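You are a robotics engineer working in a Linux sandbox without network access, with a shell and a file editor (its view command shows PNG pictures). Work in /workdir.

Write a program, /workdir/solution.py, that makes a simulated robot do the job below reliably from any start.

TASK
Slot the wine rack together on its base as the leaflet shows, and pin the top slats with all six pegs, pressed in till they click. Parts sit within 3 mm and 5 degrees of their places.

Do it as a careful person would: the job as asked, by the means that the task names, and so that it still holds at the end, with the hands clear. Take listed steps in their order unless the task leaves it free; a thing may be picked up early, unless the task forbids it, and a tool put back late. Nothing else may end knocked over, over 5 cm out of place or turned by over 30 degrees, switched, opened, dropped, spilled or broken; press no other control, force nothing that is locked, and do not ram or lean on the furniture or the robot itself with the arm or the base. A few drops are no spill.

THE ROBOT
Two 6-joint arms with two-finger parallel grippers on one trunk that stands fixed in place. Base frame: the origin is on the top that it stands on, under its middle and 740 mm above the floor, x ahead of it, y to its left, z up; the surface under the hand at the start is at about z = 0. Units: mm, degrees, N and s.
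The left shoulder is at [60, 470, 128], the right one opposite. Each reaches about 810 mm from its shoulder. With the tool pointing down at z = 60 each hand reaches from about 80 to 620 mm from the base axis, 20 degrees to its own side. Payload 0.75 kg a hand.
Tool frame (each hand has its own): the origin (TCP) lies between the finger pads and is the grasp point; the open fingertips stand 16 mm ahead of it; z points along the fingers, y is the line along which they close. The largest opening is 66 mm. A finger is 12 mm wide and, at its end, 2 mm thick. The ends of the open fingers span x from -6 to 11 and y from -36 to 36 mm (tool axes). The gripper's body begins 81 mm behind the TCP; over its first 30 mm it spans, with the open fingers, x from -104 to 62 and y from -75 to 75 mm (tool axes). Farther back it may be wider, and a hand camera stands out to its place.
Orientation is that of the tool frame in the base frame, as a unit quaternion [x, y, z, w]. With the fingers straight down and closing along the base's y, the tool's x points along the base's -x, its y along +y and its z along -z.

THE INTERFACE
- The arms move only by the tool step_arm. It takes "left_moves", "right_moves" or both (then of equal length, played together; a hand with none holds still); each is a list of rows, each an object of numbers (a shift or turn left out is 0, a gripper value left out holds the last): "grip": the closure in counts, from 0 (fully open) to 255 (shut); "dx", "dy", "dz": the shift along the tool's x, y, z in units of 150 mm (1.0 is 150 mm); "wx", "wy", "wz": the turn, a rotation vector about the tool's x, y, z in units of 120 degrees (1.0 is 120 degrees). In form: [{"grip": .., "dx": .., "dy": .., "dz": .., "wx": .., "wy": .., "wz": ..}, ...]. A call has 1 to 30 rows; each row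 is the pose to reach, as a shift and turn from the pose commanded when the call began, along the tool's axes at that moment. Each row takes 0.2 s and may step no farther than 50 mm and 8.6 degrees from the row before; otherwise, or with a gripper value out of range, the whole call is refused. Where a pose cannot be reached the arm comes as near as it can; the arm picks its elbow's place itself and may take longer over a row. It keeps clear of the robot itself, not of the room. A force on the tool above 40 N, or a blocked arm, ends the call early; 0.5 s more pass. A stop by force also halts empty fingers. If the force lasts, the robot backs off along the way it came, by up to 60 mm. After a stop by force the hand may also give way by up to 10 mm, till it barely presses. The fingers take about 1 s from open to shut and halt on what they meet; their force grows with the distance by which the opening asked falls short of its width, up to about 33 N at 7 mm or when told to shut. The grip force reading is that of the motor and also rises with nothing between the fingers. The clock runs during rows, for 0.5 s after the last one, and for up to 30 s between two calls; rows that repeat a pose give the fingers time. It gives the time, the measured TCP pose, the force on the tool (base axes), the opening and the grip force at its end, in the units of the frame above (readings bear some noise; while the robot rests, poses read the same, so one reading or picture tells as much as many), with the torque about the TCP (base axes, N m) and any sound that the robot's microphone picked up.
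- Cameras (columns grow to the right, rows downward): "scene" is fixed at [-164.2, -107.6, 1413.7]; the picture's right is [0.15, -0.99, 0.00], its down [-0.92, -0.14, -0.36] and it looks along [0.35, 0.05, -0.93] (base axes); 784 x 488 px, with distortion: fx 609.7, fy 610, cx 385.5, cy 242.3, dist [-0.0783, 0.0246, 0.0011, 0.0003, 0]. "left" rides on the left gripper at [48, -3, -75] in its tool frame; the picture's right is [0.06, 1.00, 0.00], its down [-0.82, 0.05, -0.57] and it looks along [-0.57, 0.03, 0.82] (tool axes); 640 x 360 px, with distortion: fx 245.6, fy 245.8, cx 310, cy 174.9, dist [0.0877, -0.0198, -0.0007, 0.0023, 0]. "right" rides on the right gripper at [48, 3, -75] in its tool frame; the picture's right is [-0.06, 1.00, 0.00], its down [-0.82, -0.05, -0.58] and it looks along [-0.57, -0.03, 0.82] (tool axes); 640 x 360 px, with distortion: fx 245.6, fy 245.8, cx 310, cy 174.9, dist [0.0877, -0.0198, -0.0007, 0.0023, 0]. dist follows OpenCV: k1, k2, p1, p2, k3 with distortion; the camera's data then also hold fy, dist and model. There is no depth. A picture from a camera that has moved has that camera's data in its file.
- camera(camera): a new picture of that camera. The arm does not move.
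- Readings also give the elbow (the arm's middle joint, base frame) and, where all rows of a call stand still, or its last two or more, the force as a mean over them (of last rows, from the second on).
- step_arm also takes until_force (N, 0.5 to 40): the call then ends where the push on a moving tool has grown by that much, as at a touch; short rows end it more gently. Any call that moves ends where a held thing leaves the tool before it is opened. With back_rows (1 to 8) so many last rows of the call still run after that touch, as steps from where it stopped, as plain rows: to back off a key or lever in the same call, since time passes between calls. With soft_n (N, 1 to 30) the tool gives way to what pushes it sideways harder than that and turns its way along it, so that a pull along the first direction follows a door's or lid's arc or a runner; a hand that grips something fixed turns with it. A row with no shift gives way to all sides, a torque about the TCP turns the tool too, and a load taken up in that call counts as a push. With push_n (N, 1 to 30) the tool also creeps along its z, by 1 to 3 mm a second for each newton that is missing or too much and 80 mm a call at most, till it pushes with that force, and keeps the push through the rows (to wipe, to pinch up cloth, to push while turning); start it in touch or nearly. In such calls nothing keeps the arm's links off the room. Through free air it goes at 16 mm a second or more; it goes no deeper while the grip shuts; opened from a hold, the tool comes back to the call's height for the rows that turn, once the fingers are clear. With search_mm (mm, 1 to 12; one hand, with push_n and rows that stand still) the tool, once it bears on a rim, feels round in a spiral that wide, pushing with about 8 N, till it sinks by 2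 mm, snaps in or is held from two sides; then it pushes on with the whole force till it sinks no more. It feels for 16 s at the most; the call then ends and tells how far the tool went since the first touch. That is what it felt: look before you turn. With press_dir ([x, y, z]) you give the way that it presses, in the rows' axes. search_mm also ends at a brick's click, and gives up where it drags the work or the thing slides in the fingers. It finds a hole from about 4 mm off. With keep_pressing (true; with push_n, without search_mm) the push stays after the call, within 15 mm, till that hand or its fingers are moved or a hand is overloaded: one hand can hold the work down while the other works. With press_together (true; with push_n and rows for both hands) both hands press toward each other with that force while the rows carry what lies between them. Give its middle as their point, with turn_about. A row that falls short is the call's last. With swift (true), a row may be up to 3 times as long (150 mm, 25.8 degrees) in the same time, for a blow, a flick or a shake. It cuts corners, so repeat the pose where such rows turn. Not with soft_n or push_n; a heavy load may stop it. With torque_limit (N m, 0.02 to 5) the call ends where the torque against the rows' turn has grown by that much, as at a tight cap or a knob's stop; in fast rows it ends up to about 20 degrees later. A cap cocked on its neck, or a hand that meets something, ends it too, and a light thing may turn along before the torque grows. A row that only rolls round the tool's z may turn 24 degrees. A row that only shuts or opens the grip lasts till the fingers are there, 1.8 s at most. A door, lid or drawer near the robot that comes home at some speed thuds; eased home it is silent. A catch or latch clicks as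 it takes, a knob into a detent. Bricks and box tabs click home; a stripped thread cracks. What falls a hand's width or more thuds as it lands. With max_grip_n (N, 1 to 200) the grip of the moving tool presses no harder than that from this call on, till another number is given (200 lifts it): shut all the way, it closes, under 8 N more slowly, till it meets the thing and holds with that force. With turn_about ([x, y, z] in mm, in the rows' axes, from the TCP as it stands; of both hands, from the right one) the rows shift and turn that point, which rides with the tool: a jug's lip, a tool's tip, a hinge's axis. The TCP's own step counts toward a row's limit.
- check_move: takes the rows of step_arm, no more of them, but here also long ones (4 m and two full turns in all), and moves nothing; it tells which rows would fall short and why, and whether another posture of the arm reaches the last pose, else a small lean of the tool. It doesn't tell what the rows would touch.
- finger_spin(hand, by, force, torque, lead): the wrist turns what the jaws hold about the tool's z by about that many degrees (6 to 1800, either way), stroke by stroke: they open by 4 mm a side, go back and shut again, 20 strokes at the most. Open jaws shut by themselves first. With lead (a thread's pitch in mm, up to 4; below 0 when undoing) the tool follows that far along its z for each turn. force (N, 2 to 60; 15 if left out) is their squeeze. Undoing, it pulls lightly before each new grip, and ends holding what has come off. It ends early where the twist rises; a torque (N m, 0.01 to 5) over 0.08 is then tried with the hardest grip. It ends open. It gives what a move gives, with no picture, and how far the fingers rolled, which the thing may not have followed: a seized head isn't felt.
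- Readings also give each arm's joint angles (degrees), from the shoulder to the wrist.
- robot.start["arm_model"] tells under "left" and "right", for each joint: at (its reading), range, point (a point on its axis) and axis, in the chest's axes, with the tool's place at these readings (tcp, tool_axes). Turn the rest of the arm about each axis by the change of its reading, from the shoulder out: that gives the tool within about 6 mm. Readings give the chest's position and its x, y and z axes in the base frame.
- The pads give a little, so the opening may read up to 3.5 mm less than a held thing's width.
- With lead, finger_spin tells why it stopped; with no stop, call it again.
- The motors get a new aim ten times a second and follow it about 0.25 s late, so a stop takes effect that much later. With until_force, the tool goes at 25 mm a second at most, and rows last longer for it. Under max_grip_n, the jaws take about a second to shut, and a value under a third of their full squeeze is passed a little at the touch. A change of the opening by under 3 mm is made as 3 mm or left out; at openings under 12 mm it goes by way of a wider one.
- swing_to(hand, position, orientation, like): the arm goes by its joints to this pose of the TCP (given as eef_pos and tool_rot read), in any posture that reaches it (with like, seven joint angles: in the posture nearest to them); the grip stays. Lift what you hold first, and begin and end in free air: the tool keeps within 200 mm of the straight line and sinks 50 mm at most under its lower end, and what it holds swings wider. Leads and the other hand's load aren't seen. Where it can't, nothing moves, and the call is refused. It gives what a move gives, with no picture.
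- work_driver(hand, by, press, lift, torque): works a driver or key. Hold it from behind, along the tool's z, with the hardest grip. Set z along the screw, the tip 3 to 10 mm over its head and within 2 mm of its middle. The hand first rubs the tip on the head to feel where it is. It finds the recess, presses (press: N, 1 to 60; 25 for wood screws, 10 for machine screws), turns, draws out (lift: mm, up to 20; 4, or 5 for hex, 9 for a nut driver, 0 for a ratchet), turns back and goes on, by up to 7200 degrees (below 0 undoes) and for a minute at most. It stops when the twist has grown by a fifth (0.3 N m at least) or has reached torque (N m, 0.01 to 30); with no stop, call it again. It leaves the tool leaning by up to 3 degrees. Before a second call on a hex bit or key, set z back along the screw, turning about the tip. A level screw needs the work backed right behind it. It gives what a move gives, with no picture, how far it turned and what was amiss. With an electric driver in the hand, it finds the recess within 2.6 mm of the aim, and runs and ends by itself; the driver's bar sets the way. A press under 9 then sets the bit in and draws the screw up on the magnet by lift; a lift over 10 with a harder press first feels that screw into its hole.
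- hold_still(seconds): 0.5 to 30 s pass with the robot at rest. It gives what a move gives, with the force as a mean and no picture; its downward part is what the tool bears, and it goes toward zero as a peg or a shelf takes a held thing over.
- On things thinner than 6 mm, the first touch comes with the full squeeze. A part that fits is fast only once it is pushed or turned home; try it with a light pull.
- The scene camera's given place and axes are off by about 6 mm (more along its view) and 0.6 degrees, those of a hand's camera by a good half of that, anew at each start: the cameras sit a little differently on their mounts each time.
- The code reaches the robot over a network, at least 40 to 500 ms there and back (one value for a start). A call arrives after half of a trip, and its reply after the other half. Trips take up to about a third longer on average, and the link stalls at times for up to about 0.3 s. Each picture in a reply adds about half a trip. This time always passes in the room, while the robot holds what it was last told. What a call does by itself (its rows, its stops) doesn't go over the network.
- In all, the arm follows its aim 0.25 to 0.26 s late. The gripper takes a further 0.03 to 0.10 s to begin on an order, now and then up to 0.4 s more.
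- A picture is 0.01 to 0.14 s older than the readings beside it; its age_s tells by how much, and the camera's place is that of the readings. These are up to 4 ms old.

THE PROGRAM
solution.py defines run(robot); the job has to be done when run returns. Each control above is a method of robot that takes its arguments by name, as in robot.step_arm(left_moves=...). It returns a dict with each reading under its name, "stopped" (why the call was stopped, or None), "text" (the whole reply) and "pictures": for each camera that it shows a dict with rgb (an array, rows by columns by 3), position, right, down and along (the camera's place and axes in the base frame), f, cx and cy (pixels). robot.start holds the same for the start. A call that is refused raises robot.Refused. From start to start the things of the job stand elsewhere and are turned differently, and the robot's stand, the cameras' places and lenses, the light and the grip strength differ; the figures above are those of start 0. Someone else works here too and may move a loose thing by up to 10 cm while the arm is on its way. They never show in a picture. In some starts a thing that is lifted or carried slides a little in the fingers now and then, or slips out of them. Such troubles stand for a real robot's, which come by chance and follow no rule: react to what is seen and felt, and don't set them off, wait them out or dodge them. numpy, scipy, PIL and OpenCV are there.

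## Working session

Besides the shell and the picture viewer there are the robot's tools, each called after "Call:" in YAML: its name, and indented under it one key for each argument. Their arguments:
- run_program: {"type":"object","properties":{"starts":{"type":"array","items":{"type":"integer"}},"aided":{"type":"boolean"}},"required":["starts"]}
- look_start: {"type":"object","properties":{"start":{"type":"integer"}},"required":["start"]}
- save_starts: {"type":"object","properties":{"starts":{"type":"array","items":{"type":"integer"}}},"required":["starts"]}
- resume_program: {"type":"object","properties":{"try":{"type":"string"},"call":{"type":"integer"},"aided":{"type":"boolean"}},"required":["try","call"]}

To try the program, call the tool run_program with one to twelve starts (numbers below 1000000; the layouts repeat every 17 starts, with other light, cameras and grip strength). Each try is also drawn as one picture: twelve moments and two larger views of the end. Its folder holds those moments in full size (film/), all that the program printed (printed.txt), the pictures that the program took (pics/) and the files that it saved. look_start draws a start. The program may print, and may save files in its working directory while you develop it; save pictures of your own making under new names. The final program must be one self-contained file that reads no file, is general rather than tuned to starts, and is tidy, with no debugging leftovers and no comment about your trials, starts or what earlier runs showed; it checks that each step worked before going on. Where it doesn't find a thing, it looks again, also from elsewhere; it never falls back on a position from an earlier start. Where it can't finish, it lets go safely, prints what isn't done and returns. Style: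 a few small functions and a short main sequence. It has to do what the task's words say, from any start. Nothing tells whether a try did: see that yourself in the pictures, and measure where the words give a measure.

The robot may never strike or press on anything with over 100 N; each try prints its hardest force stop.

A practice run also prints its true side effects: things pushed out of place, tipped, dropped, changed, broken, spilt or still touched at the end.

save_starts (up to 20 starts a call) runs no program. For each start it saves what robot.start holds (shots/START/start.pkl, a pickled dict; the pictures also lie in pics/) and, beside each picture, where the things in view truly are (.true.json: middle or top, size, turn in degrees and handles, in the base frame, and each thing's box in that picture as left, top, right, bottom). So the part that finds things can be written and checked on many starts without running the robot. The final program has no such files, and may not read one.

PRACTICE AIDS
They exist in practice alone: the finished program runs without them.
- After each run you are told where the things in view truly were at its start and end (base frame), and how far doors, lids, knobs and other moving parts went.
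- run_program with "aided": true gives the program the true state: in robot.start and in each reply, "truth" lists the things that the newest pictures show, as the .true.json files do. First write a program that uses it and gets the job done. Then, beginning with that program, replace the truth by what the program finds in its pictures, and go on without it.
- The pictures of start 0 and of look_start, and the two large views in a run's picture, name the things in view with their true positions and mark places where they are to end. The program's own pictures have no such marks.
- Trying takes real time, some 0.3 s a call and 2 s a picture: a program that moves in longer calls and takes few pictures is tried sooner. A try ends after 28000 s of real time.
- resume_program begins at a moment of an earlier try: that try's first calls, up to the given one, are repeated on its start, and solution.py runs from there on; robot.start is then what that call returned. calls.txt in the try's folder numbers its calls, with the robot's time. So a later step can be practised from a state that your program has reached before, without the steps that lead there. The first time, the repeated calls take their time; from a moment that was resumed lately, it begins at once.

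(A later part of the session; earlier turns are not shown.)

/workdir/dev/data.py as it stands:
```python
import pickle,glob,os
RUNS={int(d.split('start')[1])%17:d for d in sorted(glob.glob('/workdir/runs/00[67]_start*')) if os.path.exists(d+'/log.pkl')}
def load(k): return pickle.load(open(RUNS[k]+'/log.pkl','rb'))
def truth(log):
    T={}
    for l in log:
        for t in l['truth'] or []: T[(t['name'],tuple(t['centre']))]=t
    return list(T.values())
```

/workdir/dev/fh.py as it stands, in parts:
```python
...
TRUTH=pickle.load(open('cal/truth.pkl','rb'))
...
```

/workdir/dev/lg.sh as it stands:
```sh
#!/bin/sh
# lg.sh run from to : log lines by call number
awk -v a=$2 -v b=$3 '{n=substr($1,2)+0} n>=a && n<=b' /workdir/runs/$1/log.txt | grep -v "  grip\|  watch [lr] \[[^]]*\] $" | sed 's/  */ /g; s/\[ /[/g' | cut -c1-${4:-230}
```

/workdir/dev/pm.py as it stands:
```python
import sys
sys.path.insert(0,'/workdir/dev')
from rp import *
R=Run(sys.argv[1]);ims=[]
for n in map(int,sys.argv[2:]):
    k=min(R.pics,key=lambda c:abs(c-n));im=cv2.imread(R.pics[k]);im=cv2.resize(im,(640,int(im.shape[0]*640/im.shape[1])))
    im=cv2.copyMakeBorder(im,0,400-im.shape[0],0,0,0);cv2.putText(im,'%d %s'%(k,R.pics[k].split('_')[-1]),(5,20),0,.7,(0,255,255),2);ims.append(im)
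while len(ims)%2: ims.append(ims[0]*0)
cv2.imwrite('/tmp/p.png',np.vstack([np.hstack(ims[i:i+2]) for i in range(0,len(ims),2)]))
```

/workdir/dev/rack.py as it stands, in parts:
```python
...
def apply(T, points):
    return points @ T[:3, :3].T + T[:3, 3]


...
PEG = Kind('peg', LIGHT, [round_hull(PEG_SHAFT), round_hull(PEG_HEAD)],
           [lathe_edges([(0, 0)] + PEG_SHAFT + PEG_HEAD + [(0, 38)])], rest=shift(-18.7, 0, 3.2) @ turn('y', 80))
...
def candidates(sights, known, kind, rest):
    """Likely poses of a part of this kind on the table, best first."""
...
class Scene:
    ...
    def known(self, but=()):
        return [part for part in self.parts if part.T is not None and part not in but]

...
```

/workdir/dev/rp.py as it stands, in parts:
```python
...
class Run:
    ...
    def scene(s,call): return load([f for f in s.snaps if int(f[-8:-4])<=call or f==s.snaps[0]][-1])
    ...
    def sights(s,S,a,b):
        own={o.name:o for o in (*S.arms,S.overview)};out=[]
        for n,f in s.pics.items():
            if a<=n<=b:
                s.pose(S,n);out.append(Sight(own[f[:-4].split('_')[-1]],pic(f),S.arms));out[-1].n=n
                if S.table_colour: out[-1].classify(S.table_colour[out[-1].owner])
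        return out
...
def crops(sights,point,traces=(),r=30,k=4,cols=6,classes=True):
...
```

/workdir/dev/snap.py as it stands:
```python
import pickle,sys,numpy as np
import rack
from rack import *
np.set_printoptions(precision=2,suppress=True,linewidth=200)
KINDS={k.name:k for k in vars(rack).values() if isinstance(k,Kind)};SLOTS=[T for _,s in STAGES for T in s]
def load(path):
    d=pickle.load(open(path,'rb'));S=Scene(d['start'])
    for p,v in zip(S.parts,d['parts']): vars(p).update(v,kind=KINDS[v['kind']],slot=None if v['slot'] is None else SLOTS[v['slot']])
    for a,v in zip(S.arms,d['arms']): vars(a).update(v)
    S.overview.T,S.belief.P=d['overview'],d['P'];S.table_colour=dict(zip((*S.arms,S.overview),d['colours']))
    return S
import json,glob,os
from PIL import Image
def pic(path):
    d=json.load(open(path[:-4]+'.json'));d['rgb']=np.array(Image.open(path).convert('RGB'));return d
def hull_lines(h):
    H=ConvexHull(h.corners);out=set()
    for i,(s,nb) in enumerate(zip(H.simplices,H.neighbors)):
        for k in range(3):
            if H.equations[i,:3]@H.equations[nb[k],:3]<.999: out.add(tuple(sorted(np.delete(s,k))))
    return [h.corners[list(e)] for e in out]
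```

```bash
cd /workdir; dev/lg.sh 022_start60 130 260 230 | grep -v "straight"; cd dev; python3 pm.py 022_start60 163 165 228 232
```

```text
[138 243s] travel l [363.6 165.6 154.3] err [-3.5 -5.1 4.5]
[142 251s] chase b0
[142 251s] chase n4
[142 251s] chase r6
[142 251s] chase r8
[142 251s] look l:0.49 r:0.25 | b0 [12.4 29.7 0.1] 0.08/119 ; n4 [-1.9 -1.7 -21.5] 0.16/267 ; r6 LOST(0.03/231) ; r8 [8.8 32.1 -0.3] 0.11/180 ; l13 [-0.3 0.9 0. ] 0.34/52 ; inhand [2.1 -1. 22.4 1. 0.6 1.3] ; feet [17.8 37.3 13.8 1
[146 256s] chase r8
[146 256s] look l:0.77 r:0.61 | b0 [0.1 1.6 0. ] 0.37/268 ; n4 [0.2 -0.1 -0.6] 0.80/261 ; r8 [2.6 2.9 1. ] 0.33/157 ; inhand [1.9 -1.1 22.9 1.1 0.3 1. ] ; feet [0.5 -0. 14.3 0.4 2.9 13.8]
[154 266s] look l:0.73 r:0.65 | b0 [0.2 0.7 -0. ] 0.44/266 ; n4 [-0.3 0.8 -0.2] 0.73/250 ; r8 [0.8 -0.9 -0.8] 0.54/217 ; inhand [2.2 -0.8 23.1 -0.2 0.4 0.5] ; feet [-0.4 -1.2 -0.7 -0.4 -1.3 -0.3]
[158 270s] look l:0.79 r:0.70 | p1 [-0.1 -0.2 0. ] 0.21/27 ; feet [-0.7 -0.6 -0.1 -0.7 -0.7 0.2]
[159 274s] travel l [270.7 434.6 314.2] err [-0. -2. 1.3]
[161 282s] travel r [276.4 -445.1 309.5] err [1.2 2.4 0.5]
[164 282s] find r6?
[170 296s] find r6?
[171 307s] travel l [271.5 435.7 314.1] err [0.9 -1.1 1.6]
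[172 311s] travel r [276. -447.3 309.3] err [0.9 0.1 0.4]
[177 318s] find r6?
[178 330s] travel l [272.4 436.7 311.8] err [1.7 -0.1 -0.5]
[179 334s] travel r [274.8 -447.7 309.8] err [-0.3 -0.3 0.8]
[184 342s] find r6?
[185 354s] travel l [269.1 435.7 308.5] err [-1.5 -0.9 -3.7]
[186 358s] travel r [276.1 -448.5 310.4] err [1. -1.1 1.4]
[192 366s] find r6?
[194 382s] travel l [270.6 435.1 313.6] err [-0. -1.6 1.3]
[195 384s] travel r [273.7 -445.1 307.5] err [-1.4 2.3 -1.5]
[200 391s] find r6?
[201 405s] travel l [270.7 435.9 315.5] err [0.2 -0.8 3.1]
[202 408s] travel r [277.1 -446.5 308.5] err [2. 0.9 -0.6]
[207 416s] find r6?
[208 429s] travel l [270.5 434.6 311.1] err [-0. -2. -1.4]
[209 432s] travel r [272.6 -444.7 305.1] err [-2.5 2.8 -4. ]
[215 442s] find r6?
[216 455s] travel l [270.5 437.2 313.4] err [-0.1 0.5 0.9]
[218 461s] travel r [274.9 -449.4 310.5] err [-0.3 -1.9 1.4]
[224 472s] find r6?
[224 472s] MISSING ['r6']
[224 472s] CARRY left r7 [150.2 182.5 28. ] -> [433. 95.9 47.7] slot cost 2.5 lean 0/0 at [-3.2 -0. 39. ] cpu 92
[225 486s] travel r [275.5 -446.9 310.7] err [0.4 0.7 1.6]
[227 490s] travel l [151.3 178. 90.3] err [0.8 -1.3 1.3]
[229 490s] look l:0.91 s:0.79 | 
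[236 502s] PRINT Trying again, as no room for the left arm
[236 502s] RECOVER
[238 505s] travel l [151.5 177.9 128.4] err [-0.7 0.2 -1.6]
[240 508s] travel l [170.8 140.6 71.7] err [0.8 -0.2 2.1]
[241 508s] look l:0.82 | r7 [0.4 -0.5 0.2] 0.91/96 ; inhand [-0.1 0.5 0.3 -0.4 -0.6 0. ]
[246 516s] look l:0.88 | 
[247 520s] travel l [271.6 436.4 313.3] err [1.1 -0.3 0.9]
[247 520s] CARRY left r7 [171. 144.3 28. ] -> [433.6 96. 47.7] slot cost 2.6 lean 10/10 at [3.2 0. 39.6] cpu 93
[250 527s] travel l [170.3 139.7 89. ] err [0.3 -1.2 0.1]
[252 527s] look l:0.90 s:0.76 | 
[255 534s] PRINT Trying again, as no room for the left arm
[255 534s] RECOVER
[257 536s] travel l [171. 148. 129.8] err [-0.4 -0.6 -0.2]
[260 546s] travel l [159.6 127.2 70.7] err [-0.1 0.7 1.5]
```

View /workdir/runs/022_start60/film.png

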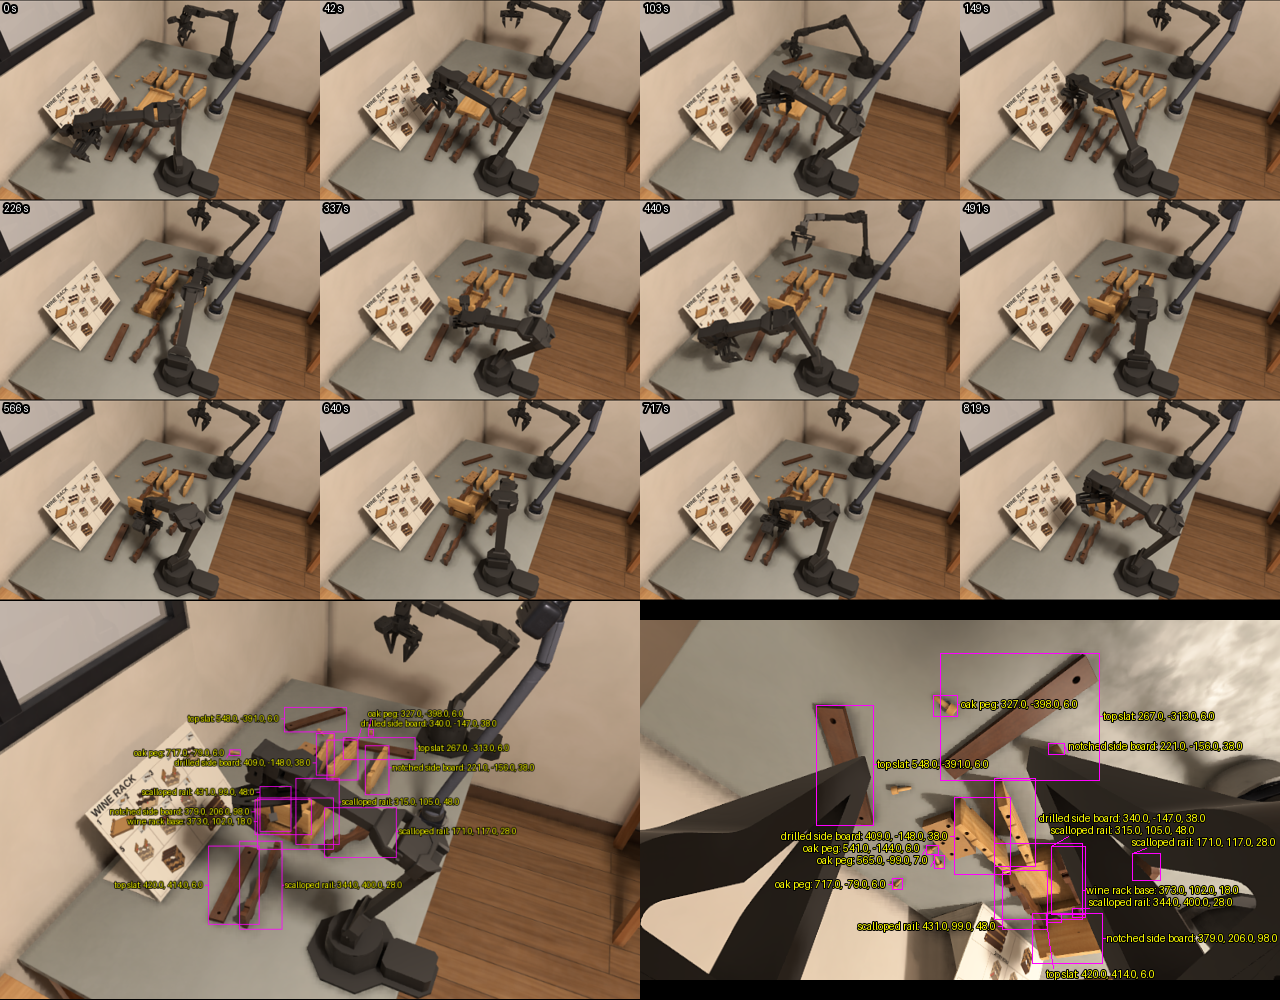

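```bash
cd /workdir; dev/lg.sh 022_start60 122 142 330; cd dev; python3 pm.py 022_start60 128 134 141 142; cat > t58.py <<'E'
from rp import *
R=Run('022_start60')
for r in R.data:
    if 132<r['n']<142: print(r['n'],r['arms'][0]['F'],r['arms'][0]['w'],r['arms'][0]['q']-r['arms'][0]['c'])
E
python3 t58.py
```

```text
[122 215s] straight l d [0.6 6.5 49.4] err [0.6 0.6 -1.1] [-0. 0.4 0.2] F [-0.5 1.3 -3.4] 
[124 215s] look l:0.75 r:0.77 | feet [-0.3 -0.4 0.1 -0.3 -0.1 -0.5]
[124 215s] CARRY left n4 [132.1 -64. 38. ] -> [363.7 170.9 98. ] slot cost 2.5 lean 0/0 at [-3.2 -0. 59. ] cpu 23
[125 221s] travel r [274.4 -446. 310.9] err [-0.6 1.2 1.8]
[127 226s] travel l [134.3 -65.2 110.5] err [3.1 1.8 1.5]
[129 226s] look l:0.87 s:0.76 | 
[130 228s] straight l d [-2.9 -1.4 -1.7] err [0.3 0.3 -0.3] [0.2 0.2 -0.1] F [-1. 7.2 -2.1] 
[131 230s] straight l d [-0.3 -0.3 -49.2] err [-2.2 -1.7 -0.7] [-0.1 0. 0. ] F [0.9 -2.8 2.8] CONTACT
[132 232s] straight l d [2.2 1.7 0.2] err [-1.1 -1.2 1.6] [-0.3 -0.1 -0.2] F [1. -9.5 -0.5] CONTACT
[133 233s] straight l d [1.1 1.2 -1.6] err [-0.7 -1.3 0.8] [-0.2 -0.2 -0.2] F [1.1 -6.3 0.7] CONTACT
[134 234s] straight l d [0.7 1.3 -0.8] err [0. -0.2 1. ] [-0.2 -0. -0.2] F [0.8 -3.1 1.2] CONTACT
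[136 238s] straight l d [0. 0. 30.] err [-0.3 0.8 -1.7] [0.2 0.3 0.1] F [-0.2 1.5 -4. ] 
[138 243s] travel l [363.6 165.6 154.3] err [-3.5 -5.1 4.5]
[142 251s] chase b0
[142 251s] chase n4
[142 251s] chase r6
[142 251s] chase r8
[142 251s] look l:0.49 r:0.25 | b0 [12.4 29.7 0.1] 0.08/119 ; n4 [-1.9 -1.7 -21.5] 0.16/267 ; r6 LOST(0.03/231) ; r8 [8.8 32.1 -0.3] 0.11/180 ; l13 [-0.3 0.9 0. ] 0.34/52 ; inhand [2.1 -1. 22.4 1. 0.6 1.3] ; feet [17.8 37.3 13.8 17.8 37.3 13.5]
133 [1.1, -6.3, 0.7] 28.4 [-0.2  1.6 -0.1  0.2  0.1 -0.3]
134 [0.8, -3.1, 1.2] 28.4 [-0.1  1.4  0.   0.1 -0.  -0.3]
135 [0.1, -2.6, 1.6] 14.5 [-0.1  1.4  0.1  0.1 -0.  -0.4]
136 [-0.2, 1.5, -4.0] 14.5 [ 0.1  2.9  0.8 -0.1 -0.1  0.2]
137 [3.2, -7.8, 0.5] 14.5 [-0.2  3.  -0.9  0.   0.6  0.4]
138 [1.8, -9.1, 2.7] 14.5 [-0.7  1.6  0.1 -0.6 -0.2  1.1]
139 [3.1, -6.8, 2.8] 14.5 [-0.5  1.4  0.2 -0.5 -0.3  0.7]
140 [2.4, -6.3, -0.1] 14.5 [-0.4  1.3  0.3 -0.6 -0.3  0.7]
```

View /tmp/p.png

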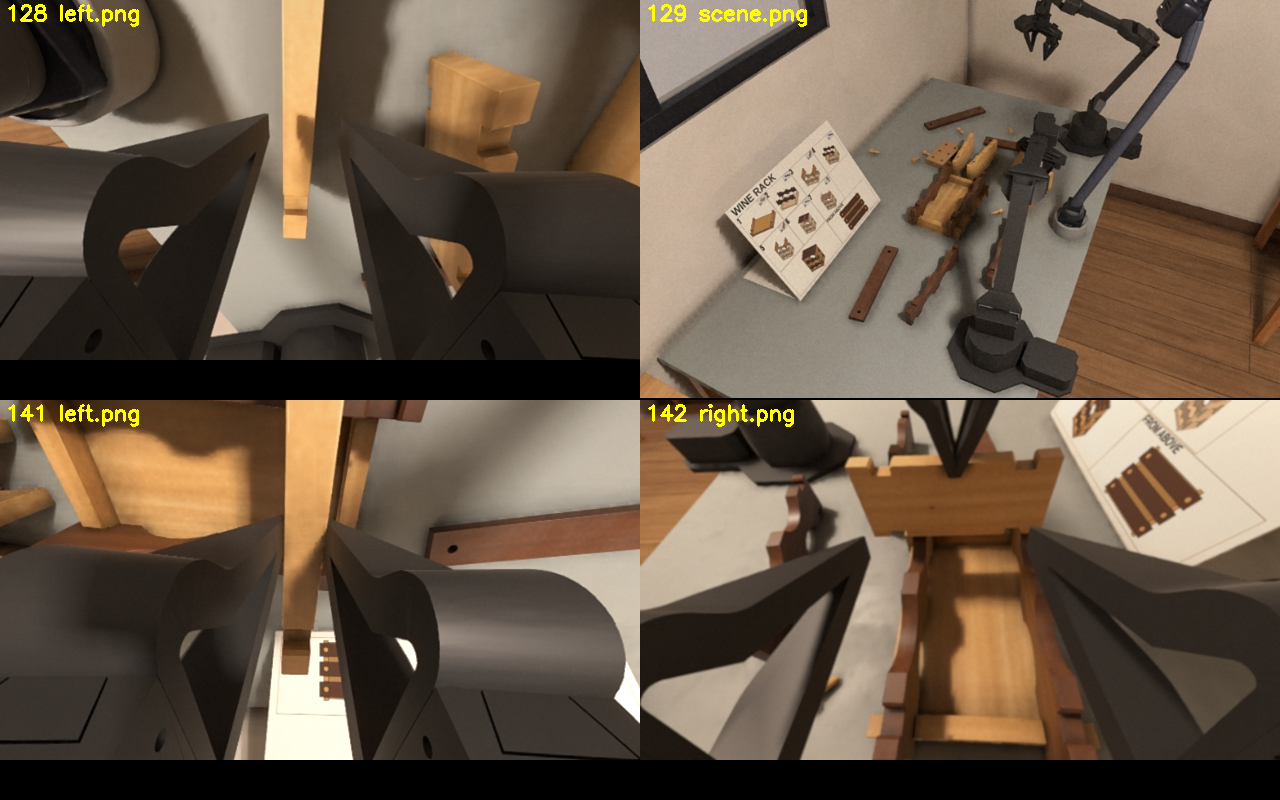

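```bash
cd /workdir; dev/lg.sh 022_start57 30 48 330 | grep -v straight;dev/lg.sh 022_start57 325 420 230 | grep -v "straight\|travel"; cd dev; python3 pm.py 022_start57 345 346 347 352 353 354
```

```text
[40 63s] find p1[486 -248] d2[418 -248] d3[343 -270] n4[246 -250] n5[290 -258] r6[334 268] r7[256 300] r8[495 160] r9[384 257] s10[144 -19] s11[365 -397] s12[439 283] l13[574 193] p14[298 -125] p15[657 -192] p16[553 -157] p17[435 -464] p18[307 -487] p19?
[43 63s] find p19?
[328 625s] look r:0.81 l:0.84 | feet [0. -0.4 0.1 0. -0.8 0.2]
[328 625s] CARRY right s11 [365.3 -397.2 6. ] -> [351. -47.7 238.9] slot cost 3.4 lean 20/20 at [8.5 0. 18.1] cpu 43
[334 637s] look r:0.93 s:0.81 | p14 [0.3 0. 0. ] 0.45/34
[340 654s] STOP stopped in row 15 (right hand): the held thing left the tool; the commanded pose is now the measured one clock: 653.8
[340 654s] TEXT ['heard: thud', 'stopped in row 15 (right hand): the held thing left the tool; the commanded pose is now the measured one']
[340 654s] PRINT Trying again, as the arm was stopped: stopped in row 15 (right hand): the held thing left the tool; the commanded pose is now the measured one
[340 654s] RECOVER
[349 665s] find s11[399 -102] p19?
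[355 677s] find p19?
[362 692s] find p19?
[369 710s] find p19?
[376 730s] find p19?
[383 746s] find p19?
[390 764s] find p19?
[393 778s] watch r [271.4 -438.8 311. ] NONE
[396 778s] find p19?
[397 786s] watch l [268.6 444.3 310.5] NONE
[401 790s] find p19?
[401 790s] MISSING ['p19']
[401 790s] CARRY left s12 [438.8 283. 6. ] -> [339.4 63.7 239. ] slot cost 3.4 lean 20/20 at [2.5 -0. 20.3] cpu 65
[406 802s] look l:0.81 s:0.81 | 
[414 822s] look l:0.74 r:0.82 | s12 [0.9 0.5 0.1] 0.85/310 ; inhand [-0.7 0.5 0. 0.1 0.4 -0.3] ; feet [0.2 0.4 31.2 0.2 0.2 30.5]
[417 825s] look l:0.73 r:0.85 | s12 [0. 0.1 -0.2] 0.90/307 ; inhand [-0.7 0.6 0.3 -0.1 0.5 -0.2] ; feet [0.3 -0.4 14.3 0.3 -1. 13.8]
```

View /workdir/runs/022_start57/film.png

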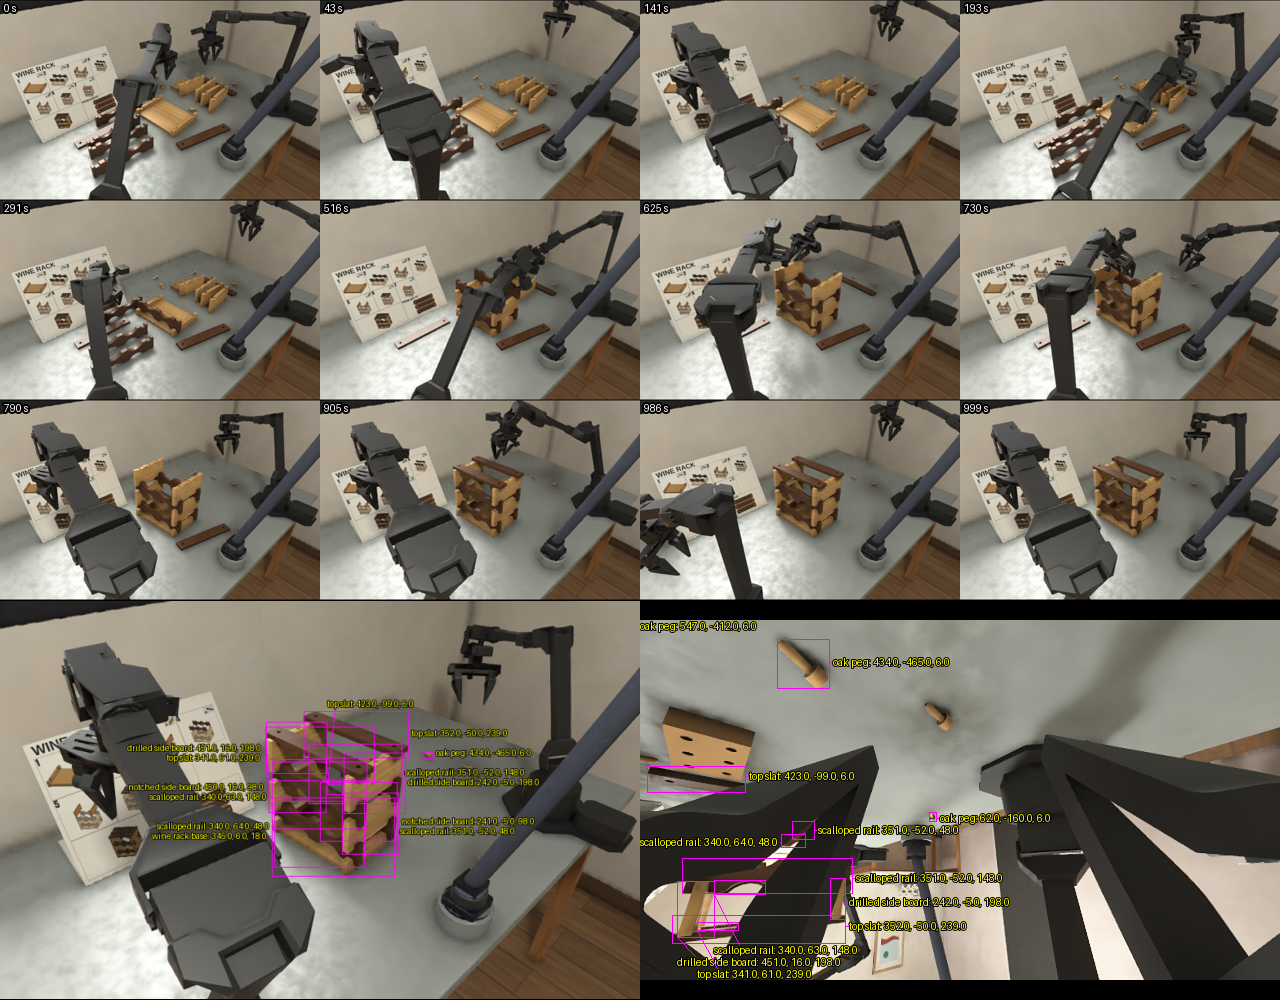

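```bash
cd /workdir/dev; cat > slides.py <<'E'
import glob,re,sys,numpy as np
np.set_printoptions(precision=1,suppress=True,linewidth=200)
for f in sorted(sum((glob.glob('/workdir/runs/%s_*/log.txt'%b) for b in sys.argv[1:]),[])):
    cur=None;n=0;out=[]
    for l in open(f):
        if 'CARRY' in l: cur=l.split()[4];first=np.zeros(6);n+=1;lean=re.search(r'lean (\S+)',l)[1]+(' relay' if 'relay' in l else '')
        m=re.search(r'inhand \[([^\]]*)\]',l)
        if m and cur:
            v=np.array(m[1].split(),float);d=v-first;first=v
            if np.abs(d[:3]).max()>3.5 or np.abs(d[3:]).max()>(3 if cur[0]!='p' else 12): out.append('   %s %s %s %s'%(l.split()[0],cur,lean,d))
        if 'STOP' in l: out.append('   %s %s %s OUT'%(l.split()[0],cur,lean))
    print(f.split('/')[3],n);print(*out,sep='\n',end='\n'*bool(out))
E
python3 slides.py 018 022; cd ..; dev/lg.sh 022_start49 455 485 200
```

```text
018_start34 23
   [49 s10 0/0 relay [-1.4  0.2  4.7 -0.6  0.3  0.2]
   [85 r7 10/10 [ 2.9 -0.4  6.7 -1.2 -0.2 -0. ]
   [110 r6 10/10 [ 2.4 -0.3  5.5  0.1 -0.2 -0.2]
   [273 d4 10/10 relay [ 0.3  0.   4.6  0.  -0.6  0.2]
018_start36 26
018_start37 20
018_start38 23
018_start39 12
018_start40 34
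018_start41 20
   [434 p17 35/45 [-1.8  0.5  5.5  0.5  1.5  0.7]
018_start42 8
   [194 r6 10/10 [-2.4  0.3 27.7  1.  -0.2 -0.1]
018_start43 23
018_start44 24
   [359 s10 20/20 [ 1.7  0.3  5.2  0.6  0.2 -0.1]
018_start45 21
   [228 r8 10/10 [ 2.7  0.2  3.9  0.8 -0.3 -0.2]
018_start46 24
   [354 d4 0/0 relay [ 0.8 -0.2 19.9  1.1  0.2  0.3]
022_start47 11
   [297 d4 0/0 relay [-20.6  -0.9 -26.    0.7  27.3  -0.8]
022_start48 25
022_start49 21
   [315 s12 30/30 [ 1.5 -0.5  4.9  0.4  0.2 -0.1]
022_start50 22
022_start52 11
   [120 r7 0/0 OUT
022_start53 20
   [638 p17 10/70 [ 0.2  0.6  4.5  2.1 -0.3 -1.5]
022_start55 25
022_start56 25
   [77 p18 50/50 relay OUT
   [125 r9 10/10 [ 0.8  0.8  3.6 -0.4  0.1 -0. ]
   [368 s10 0/0 relay OUT
022_start57 12
   [121 r9 0/0 [-0.3  0.3  3.8 -0.2  0.1 -0. ]
   [340 s11 20/20 OUT
022_start58 22
   [345 s10 30/30 [ 5.6 -0.8  3.3 -0.4 -4.6 -0.3]
   [426 s12 30/30 [-0.3 -0.7  4.7 -0.2 -0.5 -0.4]
022_start59 20
   [207 r9 10/10 [ 2.1 -0.6 -0.5  0.5 -4.5 -0.2]
022_start60 14
   [52 s11 10/10 relay [-0.  -0.1  2.4 -0.6 -3.6  0. ]
   [142 n4 0/0 [ 2.1 -1.  22.4  1.   0.6  1.3]
[455 735s] look r:0.80 l:0.82 | p15 [0.1 0.2 0.3] 0.81/72 ; inhand [-1.1 0.4 0.6 1. 0.4 -0.4] ; feet [-0.8 -0.4 16.4]
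[457 738s] straight r d [-12.4 -26.9 35.8] err [-0.7 0.4 0.6] [-0.1 0. 0. ] F [-0.1 0.6 -2.6] 
[459 738s] look r:0.86 l:0.84 | feet [-0.9 -0.4 16.4]
[459 738s] PRESS p15
[460 743s] travel l [272.8 440.1 311.7] err [0.4 -0.4 0.5]
[462 748s] travel r [450.3 -117.7 313.2] err [-1.2 -0.2 0.5]
[464 753s] look l:0.80 | 
[465 754s] straight r d [0.8 -0.4 -19.3] err [-0.1 0.2 -0.7] [-0.2 -0.1 -0.1] F [8. 5.3 4.7] 
[466 756s] bear r 12 err [-2. -0.7 -1. ] F [6.1 6.2 12.7] lean 20
[467 757s] bear r 22 err [-2.8 -0.9 0.7] F [5.3 5.1 21.3] lean 20
[468 759s] bear r 25 err [-2.9 -2. -1.3] F [3.7 3.1 16.1] lean 20
[469 761s] bear r 28 err [-3.1 -2.1 -2.8] F [5.2 4.3 17.8] lean 20
[470 762s] straight r d [3.1 2.1 38.8] err [0.2 0.1 0.4] [-0.1 0.1 -0. ] F [-7.4 -6. -5.6] 
[471 762s] look l:0.81 | p15 [-0.3 -0.5 -5.7] 0.83/34
[471 762s] PRINT Trying again, as the peg has not clicked
[471 762s] RECOVER
[473 768s] travel l [272.8 440.4 313.6] err [0.4 -0.1 2.3]
[475 772s] travel r [273.5 -443.3 308.2] err [0.4 0.3 -0.5]
[475 772s] PRESS p15
[477 777s] travel r [452.1 -118. 314.8] err [1.2 -0.1 2. ]
[479 781s] look l:0.79 | 
[480 783s] straight r d [-0.9 -0.9 -34. ] err [-0.3 -0.4 -1.1] [-0.2 0. -0.3] F [5.8 4.2 2.1] 
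[481 784s] bear r 12 err [-1.4 -1.3 -1.6] F [7.2 5.8 12.9] lean 20
[482 786s] TEXT ['heard: snap']
[482 786s] bear r 22 err [-2.3 -2.2 -2.6] F [3.8 1. 14.1] lean 20
[483 788s] bear r 22 err [-2.3 -2.3 -0.8] F [6.4 4.8 20.4] lean 20
[484 790s] straight r d [2.3 2.3 40.8] err [-0.3 -0.5 -0.1] [-0.4 0.1 0.1] F [-7.6 -6.6 -5.9] 
[485 790s] look l:0.77 | d4 [0. -0.2 -0. ] 0.45/26
[485 790s] pressed True
[485 790s] CARRY right p17 [582.8 -283.5 6.5] -> [511.1 -108.3 251.9] slot cost 2.7 lean 20/60 at [-10.6 -0. 34.9] cpu 42
```

```bash
cd /workdir; cat > dev/presses.py <<'E'
import glob,re,sys
for f in sorted(sum((glob.glob('/workdir/runs/%s_*/log.txt'%b) for b in sys.argv[1:]),[])):
    out='';snap=''
    for l in open(f):
        if 'PRESS' in l: out+='\n'+f.split('/')[3][-2:]+' '+l.split()[0][1:]+' '
        if 'snap' in l: snap='*'
        m=re.search(r'bear (.) (\d+) err \[([^\]]*)\] F \[([^\]]*)\] lean (\d+)',l)
        if m:
            e=m[3].split();out+='%s%s:(%s,%s,%s)F%.0f '%(snap,m[2],*e,float(m[4].split()[2]));snap='';lean=m[5]
        if 'pressed' in l or 'not clicked' in l: out+=' L'+lean+(' FAIL' if 'not' in l else '')
    print(out,end='')
E
python3 dev/presses.py 022 | cut -c1-170
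```

```text
48 496 12:(-0.1,1.1,0.2)F12 22:(-1.3,2.5,2.)F15 *25:(-1.2,2.8,-2.9)F15 22:(-1.,1.3,0.3)F21  L20
48 545 12:(-1.3,0.5,-0.5)F12 22:(-3.1,2.5,2.3)F21 25:(-3.2,2.8,3.2)F25 *28:(-3.3,3.9,-2.9)F18 22:(-2.5,2.9,0.3)F21  L30
48 593 12:(-0.9,1.9,-0.6)F14 22:(-2.5,4.1,-1.8)F14 *25:(-2.3,4.5,-3.3)F13 22:(-1.7,3.1,-0.1)F20  L20
48 656 12:(-1.9,0.6,0.1)F14 22:(-2.7,1.2,1.8)F22 25:(-2.9,1.3,-1.2)F17 *28:(-3.4,1.6,-3.)F20 22:(-3.1,1.2,0.4)F19  L10
48 719 12:(-0.7,2.1,-0.2)F12 22:(-2.5,3.6,-2.)F16 *25:(-2.9,3.6,-3.)F19 22:(-2.5,3.5,0.8)F22  L10
48 777 12:(-1.8,1.3,-0.6)F14 22:(-3.1,3.2,-3.1)F17 *25:(-3.3,3.,-3.4)F23 22:(-1.9,2.6,0.2)F24  L10
49 422 12:(-1.9,-1.8,-1.3)F12 22:(-2.4,-3.1,-0.)F20 *25:(-2.8,-3.6,-4.5)F16 22:(-2.4,-3.1,-1.3)F20  L20
49 459 12:(-2.,-0.7,-1.)F13 22:(-2.8,-0.9,0.7)F21 25:(-2.9,-2.,-1.3)F16 28:(-3.1,-2.1,-2.8)F18  L20 FAIL
49 475 12:(-1.4,-1.3,-1.6)F13 *22:(-2.3,-2.2,-2.6)F14 22:(-2.3,-2.3,-0.8)F20  L20
49 511 12:(-1.8,-0.9,-0.7)F10 22:(-3.2,-2.3,1.3)F20 25:(-2.8,-3.,2.4)F21 28:(-2.5,-3.8,-0.9)F17  L30 FAIL
49 529 12:(-0.5,-1.7,-1.4)F12 22:(-2.,-3.1,-3.6)F10 *25:(-1.9,-3.3,-4.5)F16 22:(-1.9,-3.3,-0.5)F15  L30
49 569 12:(-2.3,2.2,0.1)F12 22:(-2.3,3.8,1.1)F21 *25:(-2.2,4.1,-3.4)F14 22:(-2.2,3.4,-0.1)F18  L20
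49 611 12:(-0.6,2.4,-0.9)F10 22:(-1.8,3.9,-1.)F16 *25:(-2.2,4.6,-3.5)F16 22:(-1.8,3.9,-0.3)F18  L20
49 674 12:(-2.,1.5,-0.1)F12 22:(-3.4,3.1,2.2)F21 25:(-3.5,3.4,3.1)F24 28:(-3.7,4.3,0.4)F18  L30 FAIL
49 693 12:(-1.,1.5,-0.8)F11 22:(-2.3,3.,-3.3)F15 *25:(-2.2,4.1,-3.7)F20 22:(-2.,4.,0.1)F20  L30
50 453 12:(-1.7,1.3,-0.3)F11 22:(-2.6,3.3,1.8)F21 25:(-2.5,4.5,-0.9)F16 *28:(-2.3,4.2,-3.3)F16 22:(-2.1,2.6,0.1)F20  L20
50 497 12:(-0.7,-1.1,-1.7)F12 22:(-1.6,-2.1,0.6)F20 25:(-2.1,-3.9,-3.3)F16 *28:(-1.9,-3.2,-4.6)F18 22:(-1.2,-2.8,-0.9)F19  L20
50 540 12:(-0.3,-2.1,-1.2)F12 22:(-1.1,-3.8,0.6)F21 *25:(-1.3,-4.1,-4.2)F21 22:(-1.3,-4.1,-0.3)F18  L20
50 581 12:(-0.9,1.,0.5)F11 22:(-2.4,2.3,2.)F20 *25:(-2.4,2.7,-2.9)F22 22:(-2.5,2.6,0.9)F21  L20
50 625 12:(-1.3,-0.8,-1.5)F12 22:(-1.7,-2.6,-2.4)F15 *25:(-2.,-2.9,-4.3)F15 22:(-1.5,-2.6,-1.1)F18  L10
50 668 12:(-0.8,1.3,-0.5)F12 22:(-1.6,2.6,-2.2)F16 *25:(-1.9,3.3,-2.8)F16 22:(-1.5,2.1,0.)F20  L10
53 423 12:(-2.,1.5,-0.2)F14 22:(-2.4,2.,1.4)F20 25:(-2.9,2.8,-1.8)F17 *28:(-3.2,3.1,-4.)F22 22:(-2.5,2.2,-0.2)F20  L20
53 467 12:(-0.7,-1.9,-1.6)F11 22:(-1.6,-4.1,-2.4)F16 *25:(-1.5,-4.,-4.7)F21 22:(-1.6,-4.1,-0.8)F18  L20
53 507 12:(-1.,-0.9,-1.9)F12 22:(-2.,-3.3,-3.6)F15 *25:(-1.8,-3.6,-4.9)F17 22:(-1.8,-2.4,-1.5)F20  L20
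53 546 12:(-1.6,-2.6,-0.8)F12 22:(-2.1,-4.2,1.2)F20 25:(-2.4,-4.5,-0.4)F17 *28:(-2.5,-5.3,-4.5)F19 22:(-2.,-4.8,-1.)F19  L30
53 589 12:(-1.2,1.,-0.6)F12 22:(-2.6,2.4,1.5)F21 25:(-2.5,3.,-0.5)F20 28:(-2.6,3.6,-1.2)F21  L10 FAIL
53 607 12:(-0.8,1.5,-0.2)F12 22:(-1.8,2.4,-1.8)F15 *25:(-2.1,2.7,-3.1)F14 22:(-1.8,2.4,-0.)F20  L10
53 650 12:(-1.7,2.2,-0.7)F12 22:(-2.9,3.9,-2.2)F16 *25:(-2.6,4.,-4.1)F18 22:(-2.2,3.8,-0.3)F20  L10
55 510 12:(-0.9,-0.5,-1.4)F13 22:(-2.,-1.6,0.5)F22 *25:(-2.2,-3.,-4.1)F18 22:(-1.8,-1.7,-0.9)F21  L20
55 550 12:(-1.3,-1.3,-1.5)F12 22:(-2.9,-3.4,0.1)F13 25:(-2.6,-3.6,-2.7)F16 *28:(-3.2,-3.9,-4.8)F18 22:(-2.6,-2.7,-0.9)F20  L20
55 591 12:(-0.7,-1.,-1.2)F12 22:(-1.5,-2.2,-0.7)F15 25:(-2.1,-3.3,-3.2)F16 *28:(-2.2,-2.7,-4.6)F18 22:(-1.8,-1.8,-0.6)F19  L10
55 630 12:(-0.7,1.3,-0.3)F12 22:(-1.6,2.6,-1.3)F15 *25:(-1.7,2.9,-4.3)F20 22:(-1.9,2.8,-0.5)F19  L10
55 684 12:(-1.1,1.1,-0.6)F11 22:(-2.,2.8,1.2)F18 25:(-2.5,3.7,-1.5)F18 *28:(-2.1,2.9,-4.1)F22 22:(-1.8,2.5,-0.2)F19  L20
55 744 12:(-1.,0.4,-0.8)F12 22:(-2.4,2.2,1.2)F18 25:(-3.1,3.4,0.9)F20 *28:(-2.8,3.4,-3.8)F16 22:(-1.6,2.4,-0.3)F17  L20
56 449 12:(-1.5,2.4,-0.6)F10 22:(-2.2,3.8,0.8)F18 *25:(-2.4,4.6,-4.2)F16 22:(-2.4,4.4,-0.5)F18  L30
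56 494 12:(0.,2.4,-1.1)F12 22:(-1.,3.6,0.8)F20 *25:(-0.9,4.2,-3.7)F15 22:(-1.,4.2,-0.1)F19  L30
56 541 12:(-1.8,2.1,-0.7)F11 22:(-3.2,4.3,2.4)F20 25:(-3.1,4.4,4.)F22 28:(-3.,4.2,3.7)F22  L40 FAIL
56 564 12:(0.,3.,0.6)F12 22:(-1.6,5.3,1.2)F20 25:(-1.7,5.5,2.8)F22 28:(-1.3,5.9,2.5)F22  L40 FAIL
56 583 12:(-0.4,3.2,-0.2)F12 22:(-1.9,4.4,-1.4)F15 *25:(-1.9,4.6,-3.8)F19 22:(-1.7,4.5,0.)F18  L40
56 640 12:(-2.2,2.3,0.4)F12 22:(-3.3,3.,1.8)F21 25:(-4.2,3.6,1.3)F19 *28:(-4.3,3.8,-2.9)F19 22:(-3.8,3.3,0.8)F20  L20
56 698 12:(-1.5,1.3,0.3)F11 22:(-2.4,2.6,0.1)F16 25:(-2.3,2.5,-1.7)F14 *28:(-2.1,2.3,-3.2)F21 22:(-1.8,2.2,0.6)F21  L10
56 756 12:(-1.7,1.,-0.)F12 22:(-2.8,1.6,1.6)F20 *25:(-3.4,2.1,-3.2)F15 22:(-2.8,1.4,0.6)F20  L10
59 402 12:(-1.5,0.4,-0.4)F13 22:(-4.4,1.4,1.7)F22 *25:(-6.1,1.5,-2.6)F18 22:(-4.6,1.,0.9)F21  L20
59 451 12:(-1.2,0.9,-0.2)F12 22:(-1.6,1.4,1.9)F20 25:(-2.4,2.2,-1.3)F18 28:(-2.9,2.3,-1.8)F17  L10 FAIL
59 475 12:(-1.1,1.2,0.2)F13 *22:(-1.8,1.6,-1.3)F19 22:(-2.,1.8,0.4)F19  L10
59 519 12:(-0.7,1.5,0.5)F13 22:(-1.2,2.8,2.8)F23 25:(-1.9,3.1,-0.)F21 28:(-2.4,3.1,-0.9)F20  L10 FAIL
59 539 12:(-1.4,1.7,-0.1)F13 *22:(-2.1,3.1,-1.7)F20 22:(-2.,3.,1.)F19  L10
59 581 12:(-1.5,1.1,-0.1)F12 22:(-2.3,1.1,1.9)F20 *25:(-3.1,1.3,-3.3)F17 22:(-2.8,1.1,0.6)F21  L30
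59 627 12:(-1.5,3.,1.3)F14 22:(-2.8,4.8,-1.)F17 *25:(-3.1,4.9,-1.7)F18 22:(-2.8,4.5,1.7)F19  L10
59 687 12:(-2.2,0.8,-0.1)F12 22:(-4.1,2.,2.1)F16 25:(-4.6,1.7,-0.6)F17 *28:(-4.4,1.5,-2.8)F20 22:(-4.,1.2,1.)F20  L20
```

```bash
cd /workdir/dev; cat fh.py; cat > t57.py <<'E'
from rp import *
R=Run('022_start57');S=R.scene(90);sights=R.sights(S,1,90)
crops(sights,[547,-412,6],r=24,k=4,cols=7)
for T in candidates(sights[:24],S.known(),PEG,PEG.rest)[:8]: print(apply(T,PEG.middle))
E
python3 t57.py
```

```text
"""Harness: surveys with cached calibration, and the truth of each layout."""
from rp import *
import data,d1
EXTRA={0:[(447,-483)],3:[(496,-407),(585,-183)],4:[(508,-82),(487,-10)],5:[(564,-237)],6:[(554,-156),(309,-487)],7:[(629,-197),(85,-234)],8:[(510,-222),(625,-184)],9:[(490,-316),(561,-26)],10:[(520,-61)],12:[(618,-13)],13:[(673,-172)],14:[(416,-9),(625,194)],15:[(585,-286),(434,-194)]}
if not os.path.exists('cal/truth.pkl'):
    pickle.dump({k:[(d1.NAMES[t['name']].name,t['centre'][:2],t['yaw']) for t in data.truth(data.load(k)) if t['name'] in d1.NAMES]+[('peg',list(p),0) for p in EXTRA.get(k,[])] for k in range(17)},open('cal/truth.pkl','wb'))
TRUTH=pickle.load(open('cal/truth.pkl','rb'))
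NEW=[os.path.basename(d) for d in sorted(glob.glob('/workdir/runs/01[89]_start*')+glob.glob('/workdir/runs/0[2-9]?_start*')) if glob.glob(d+'/snap/00*.pkl')]
def get(key):
    """key: layout number of the old surveys, or a run's name"""
    if isinstance(key,int): S,sights,_=d1.setup(key);k=key
    else: S,sights=Run(key).survey();k=int(key.split('start')[1])%17
    f='cal/%s.pkl'%key
    if not os.path.exists(f):
        S.find_base(sights)
        pickle.dump(([(a.offset,a.root,a.mount) for a in S.arms],S.overview.T,S.base.T,S.belief.P,S.belief.strayed,[s.wobble for s in sights]),open(f,'wb'))
    A,S.overview.T,S.base.T,P,st,W=pickle.load(open(f,'rb'));n=36+6+6
    S.belief.P[:n,:n]=P[:n,:n];S.belief.strayed[:n]=st[:n]
    for a,v in zip(S.arms,A): a.offset,a.root,a.mount=v
    for s,w in zip(sights,W): s.wobble=w;s.nudge(np.zeros(6))
    return S,sights,TRUTH[k]
def judge(S,T):
    d=[]
    for n,c,_ in T:
        ps=[p.middle()[:2]-c for p in S.known() if p.kind.name==n]
        d.append(min(ps,key=norm) if ps else np.array([999,999.]))
    m=np.median(d,0)
    missed=[(n[0],int(c[0]),int(c[1])) for (n,c,_),e in zip(T,d) if norm(e-m)>9]
    false=[(name(S,p),*p.middle()[:2].round().astype(int).tolist()) for p in S.known() if p.kind.name in [t[0] for t in T] and min(norm(p.middle()[:2]-m-c) for n,c,_ in T if n==p.kind.name)>9]
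    return m,missed,false
def keys(args): return [int(a) if a.isdigit() else a for a in args] or list(range(17))+NEW
def one(key):
    S,sights,T=get(key);t=time.process_time()
    S.find(sights);t=time.process_time()-t
    tr=S.traces(sights,S.known())
    for x in tr: x.equations(1)
    m,missed,false=judge(S,T)
    return '%s %.0fs %s missed %s false %s %s\n     %s'%(key,t,m,missed,false,[p.kind.name for p in (S.parts[1],S.parts[13]) if p.T is None],' '.join('%s%d'%(p.kind.name[0],100*agreement(tr,[p])[0]) for p in S.known()))
if __name__=='__main__':
    from multiprocessing import Pool
    with Pool(2,maxtasksperchild=1) as P:
        for r in P.imap(one,keys(sys.argv[1:])): print(r,flush=True)
[ 249.  -396.     6.5]
[171.   96.    6.5]
[ 480.  -402.     6.5]
[387.  156.    6.5]
[ 474.  -387.     6.5]
[180.   78.    6.5]
[324.  171.    6.5]
[ 423.  -183.     6.5]
```

View /tmp/p.png

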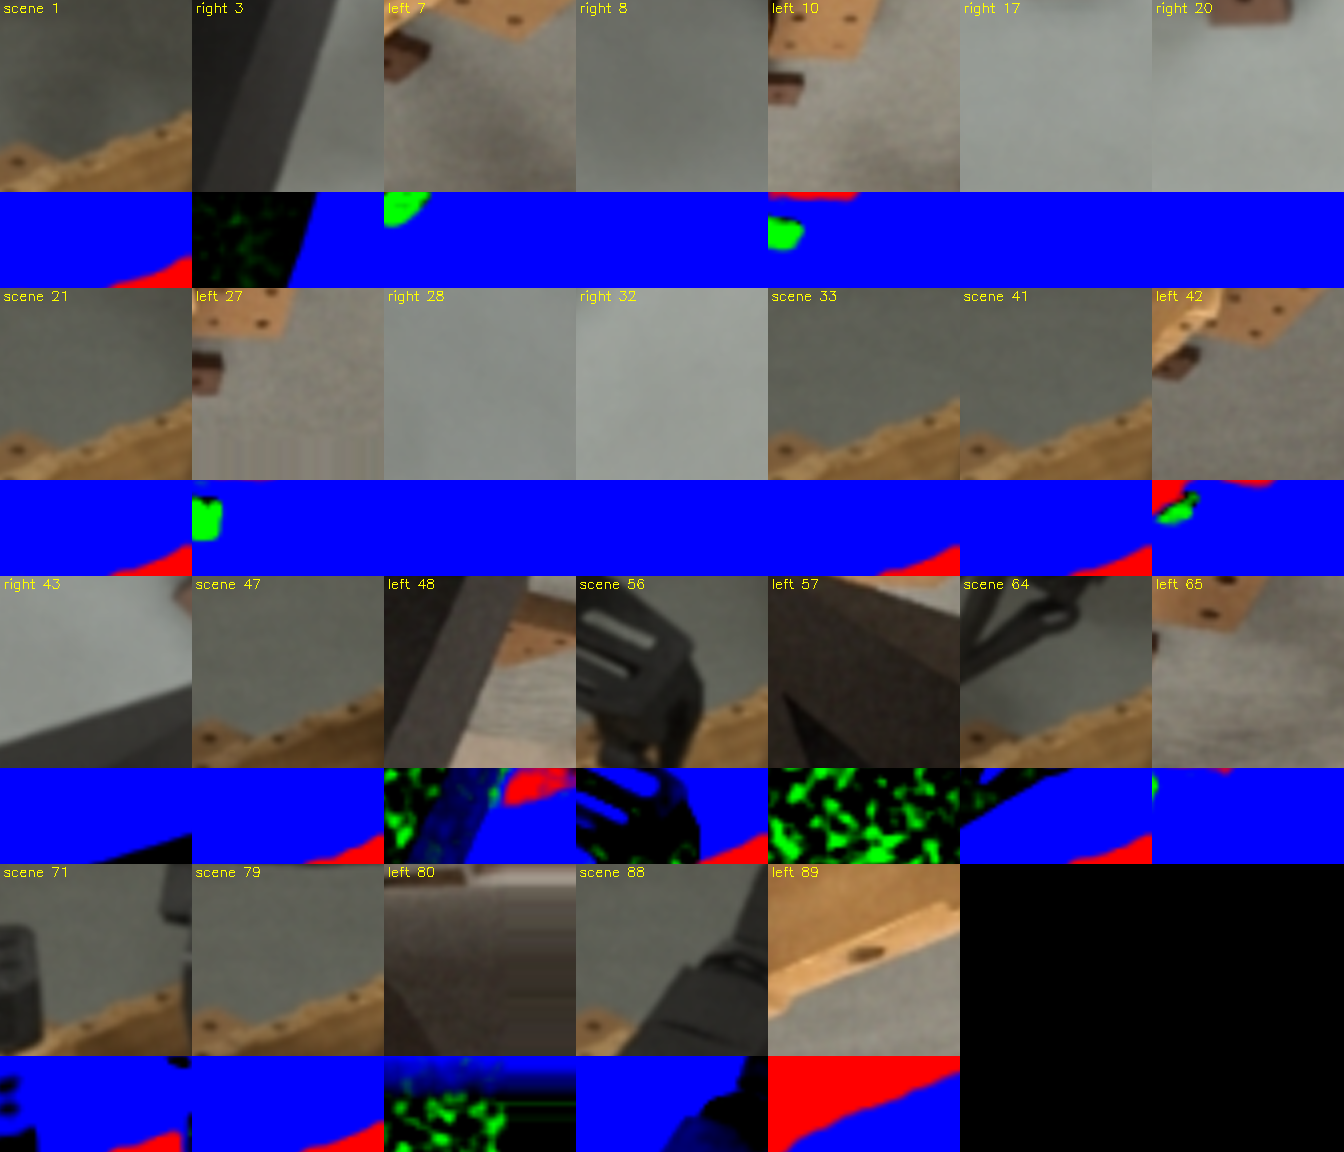

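```bash
cd /workdir/dev; grep CARRY ../runs/022_start57/log.txt | grep " p1" | cut -c1-120; cat > t57.py <<'E'
from rp import *
import fh
print([c for n,c,_ in fh.TRUTH[6] if n=='peg'])
R=Run('022_start57');S=R.scene(90);sights=R.sights(S,1,90)
crops(sights,[62,-160,6],r=24,k=4,cols=7)
E
python3 t57.py
```

```text
[90 193s] CARRY right p14 [ 297.6 -124.6    6.5] -> [ 547.  -410.2    6.5] relay cost 8.3 lean 0/0 at [-8.  -0.  37.2] c
[[297.0, -127.0], [656.0, -195.0], [62.0, -160.0], [434.0, -465.0], [554, -156], [309, -487]]
```

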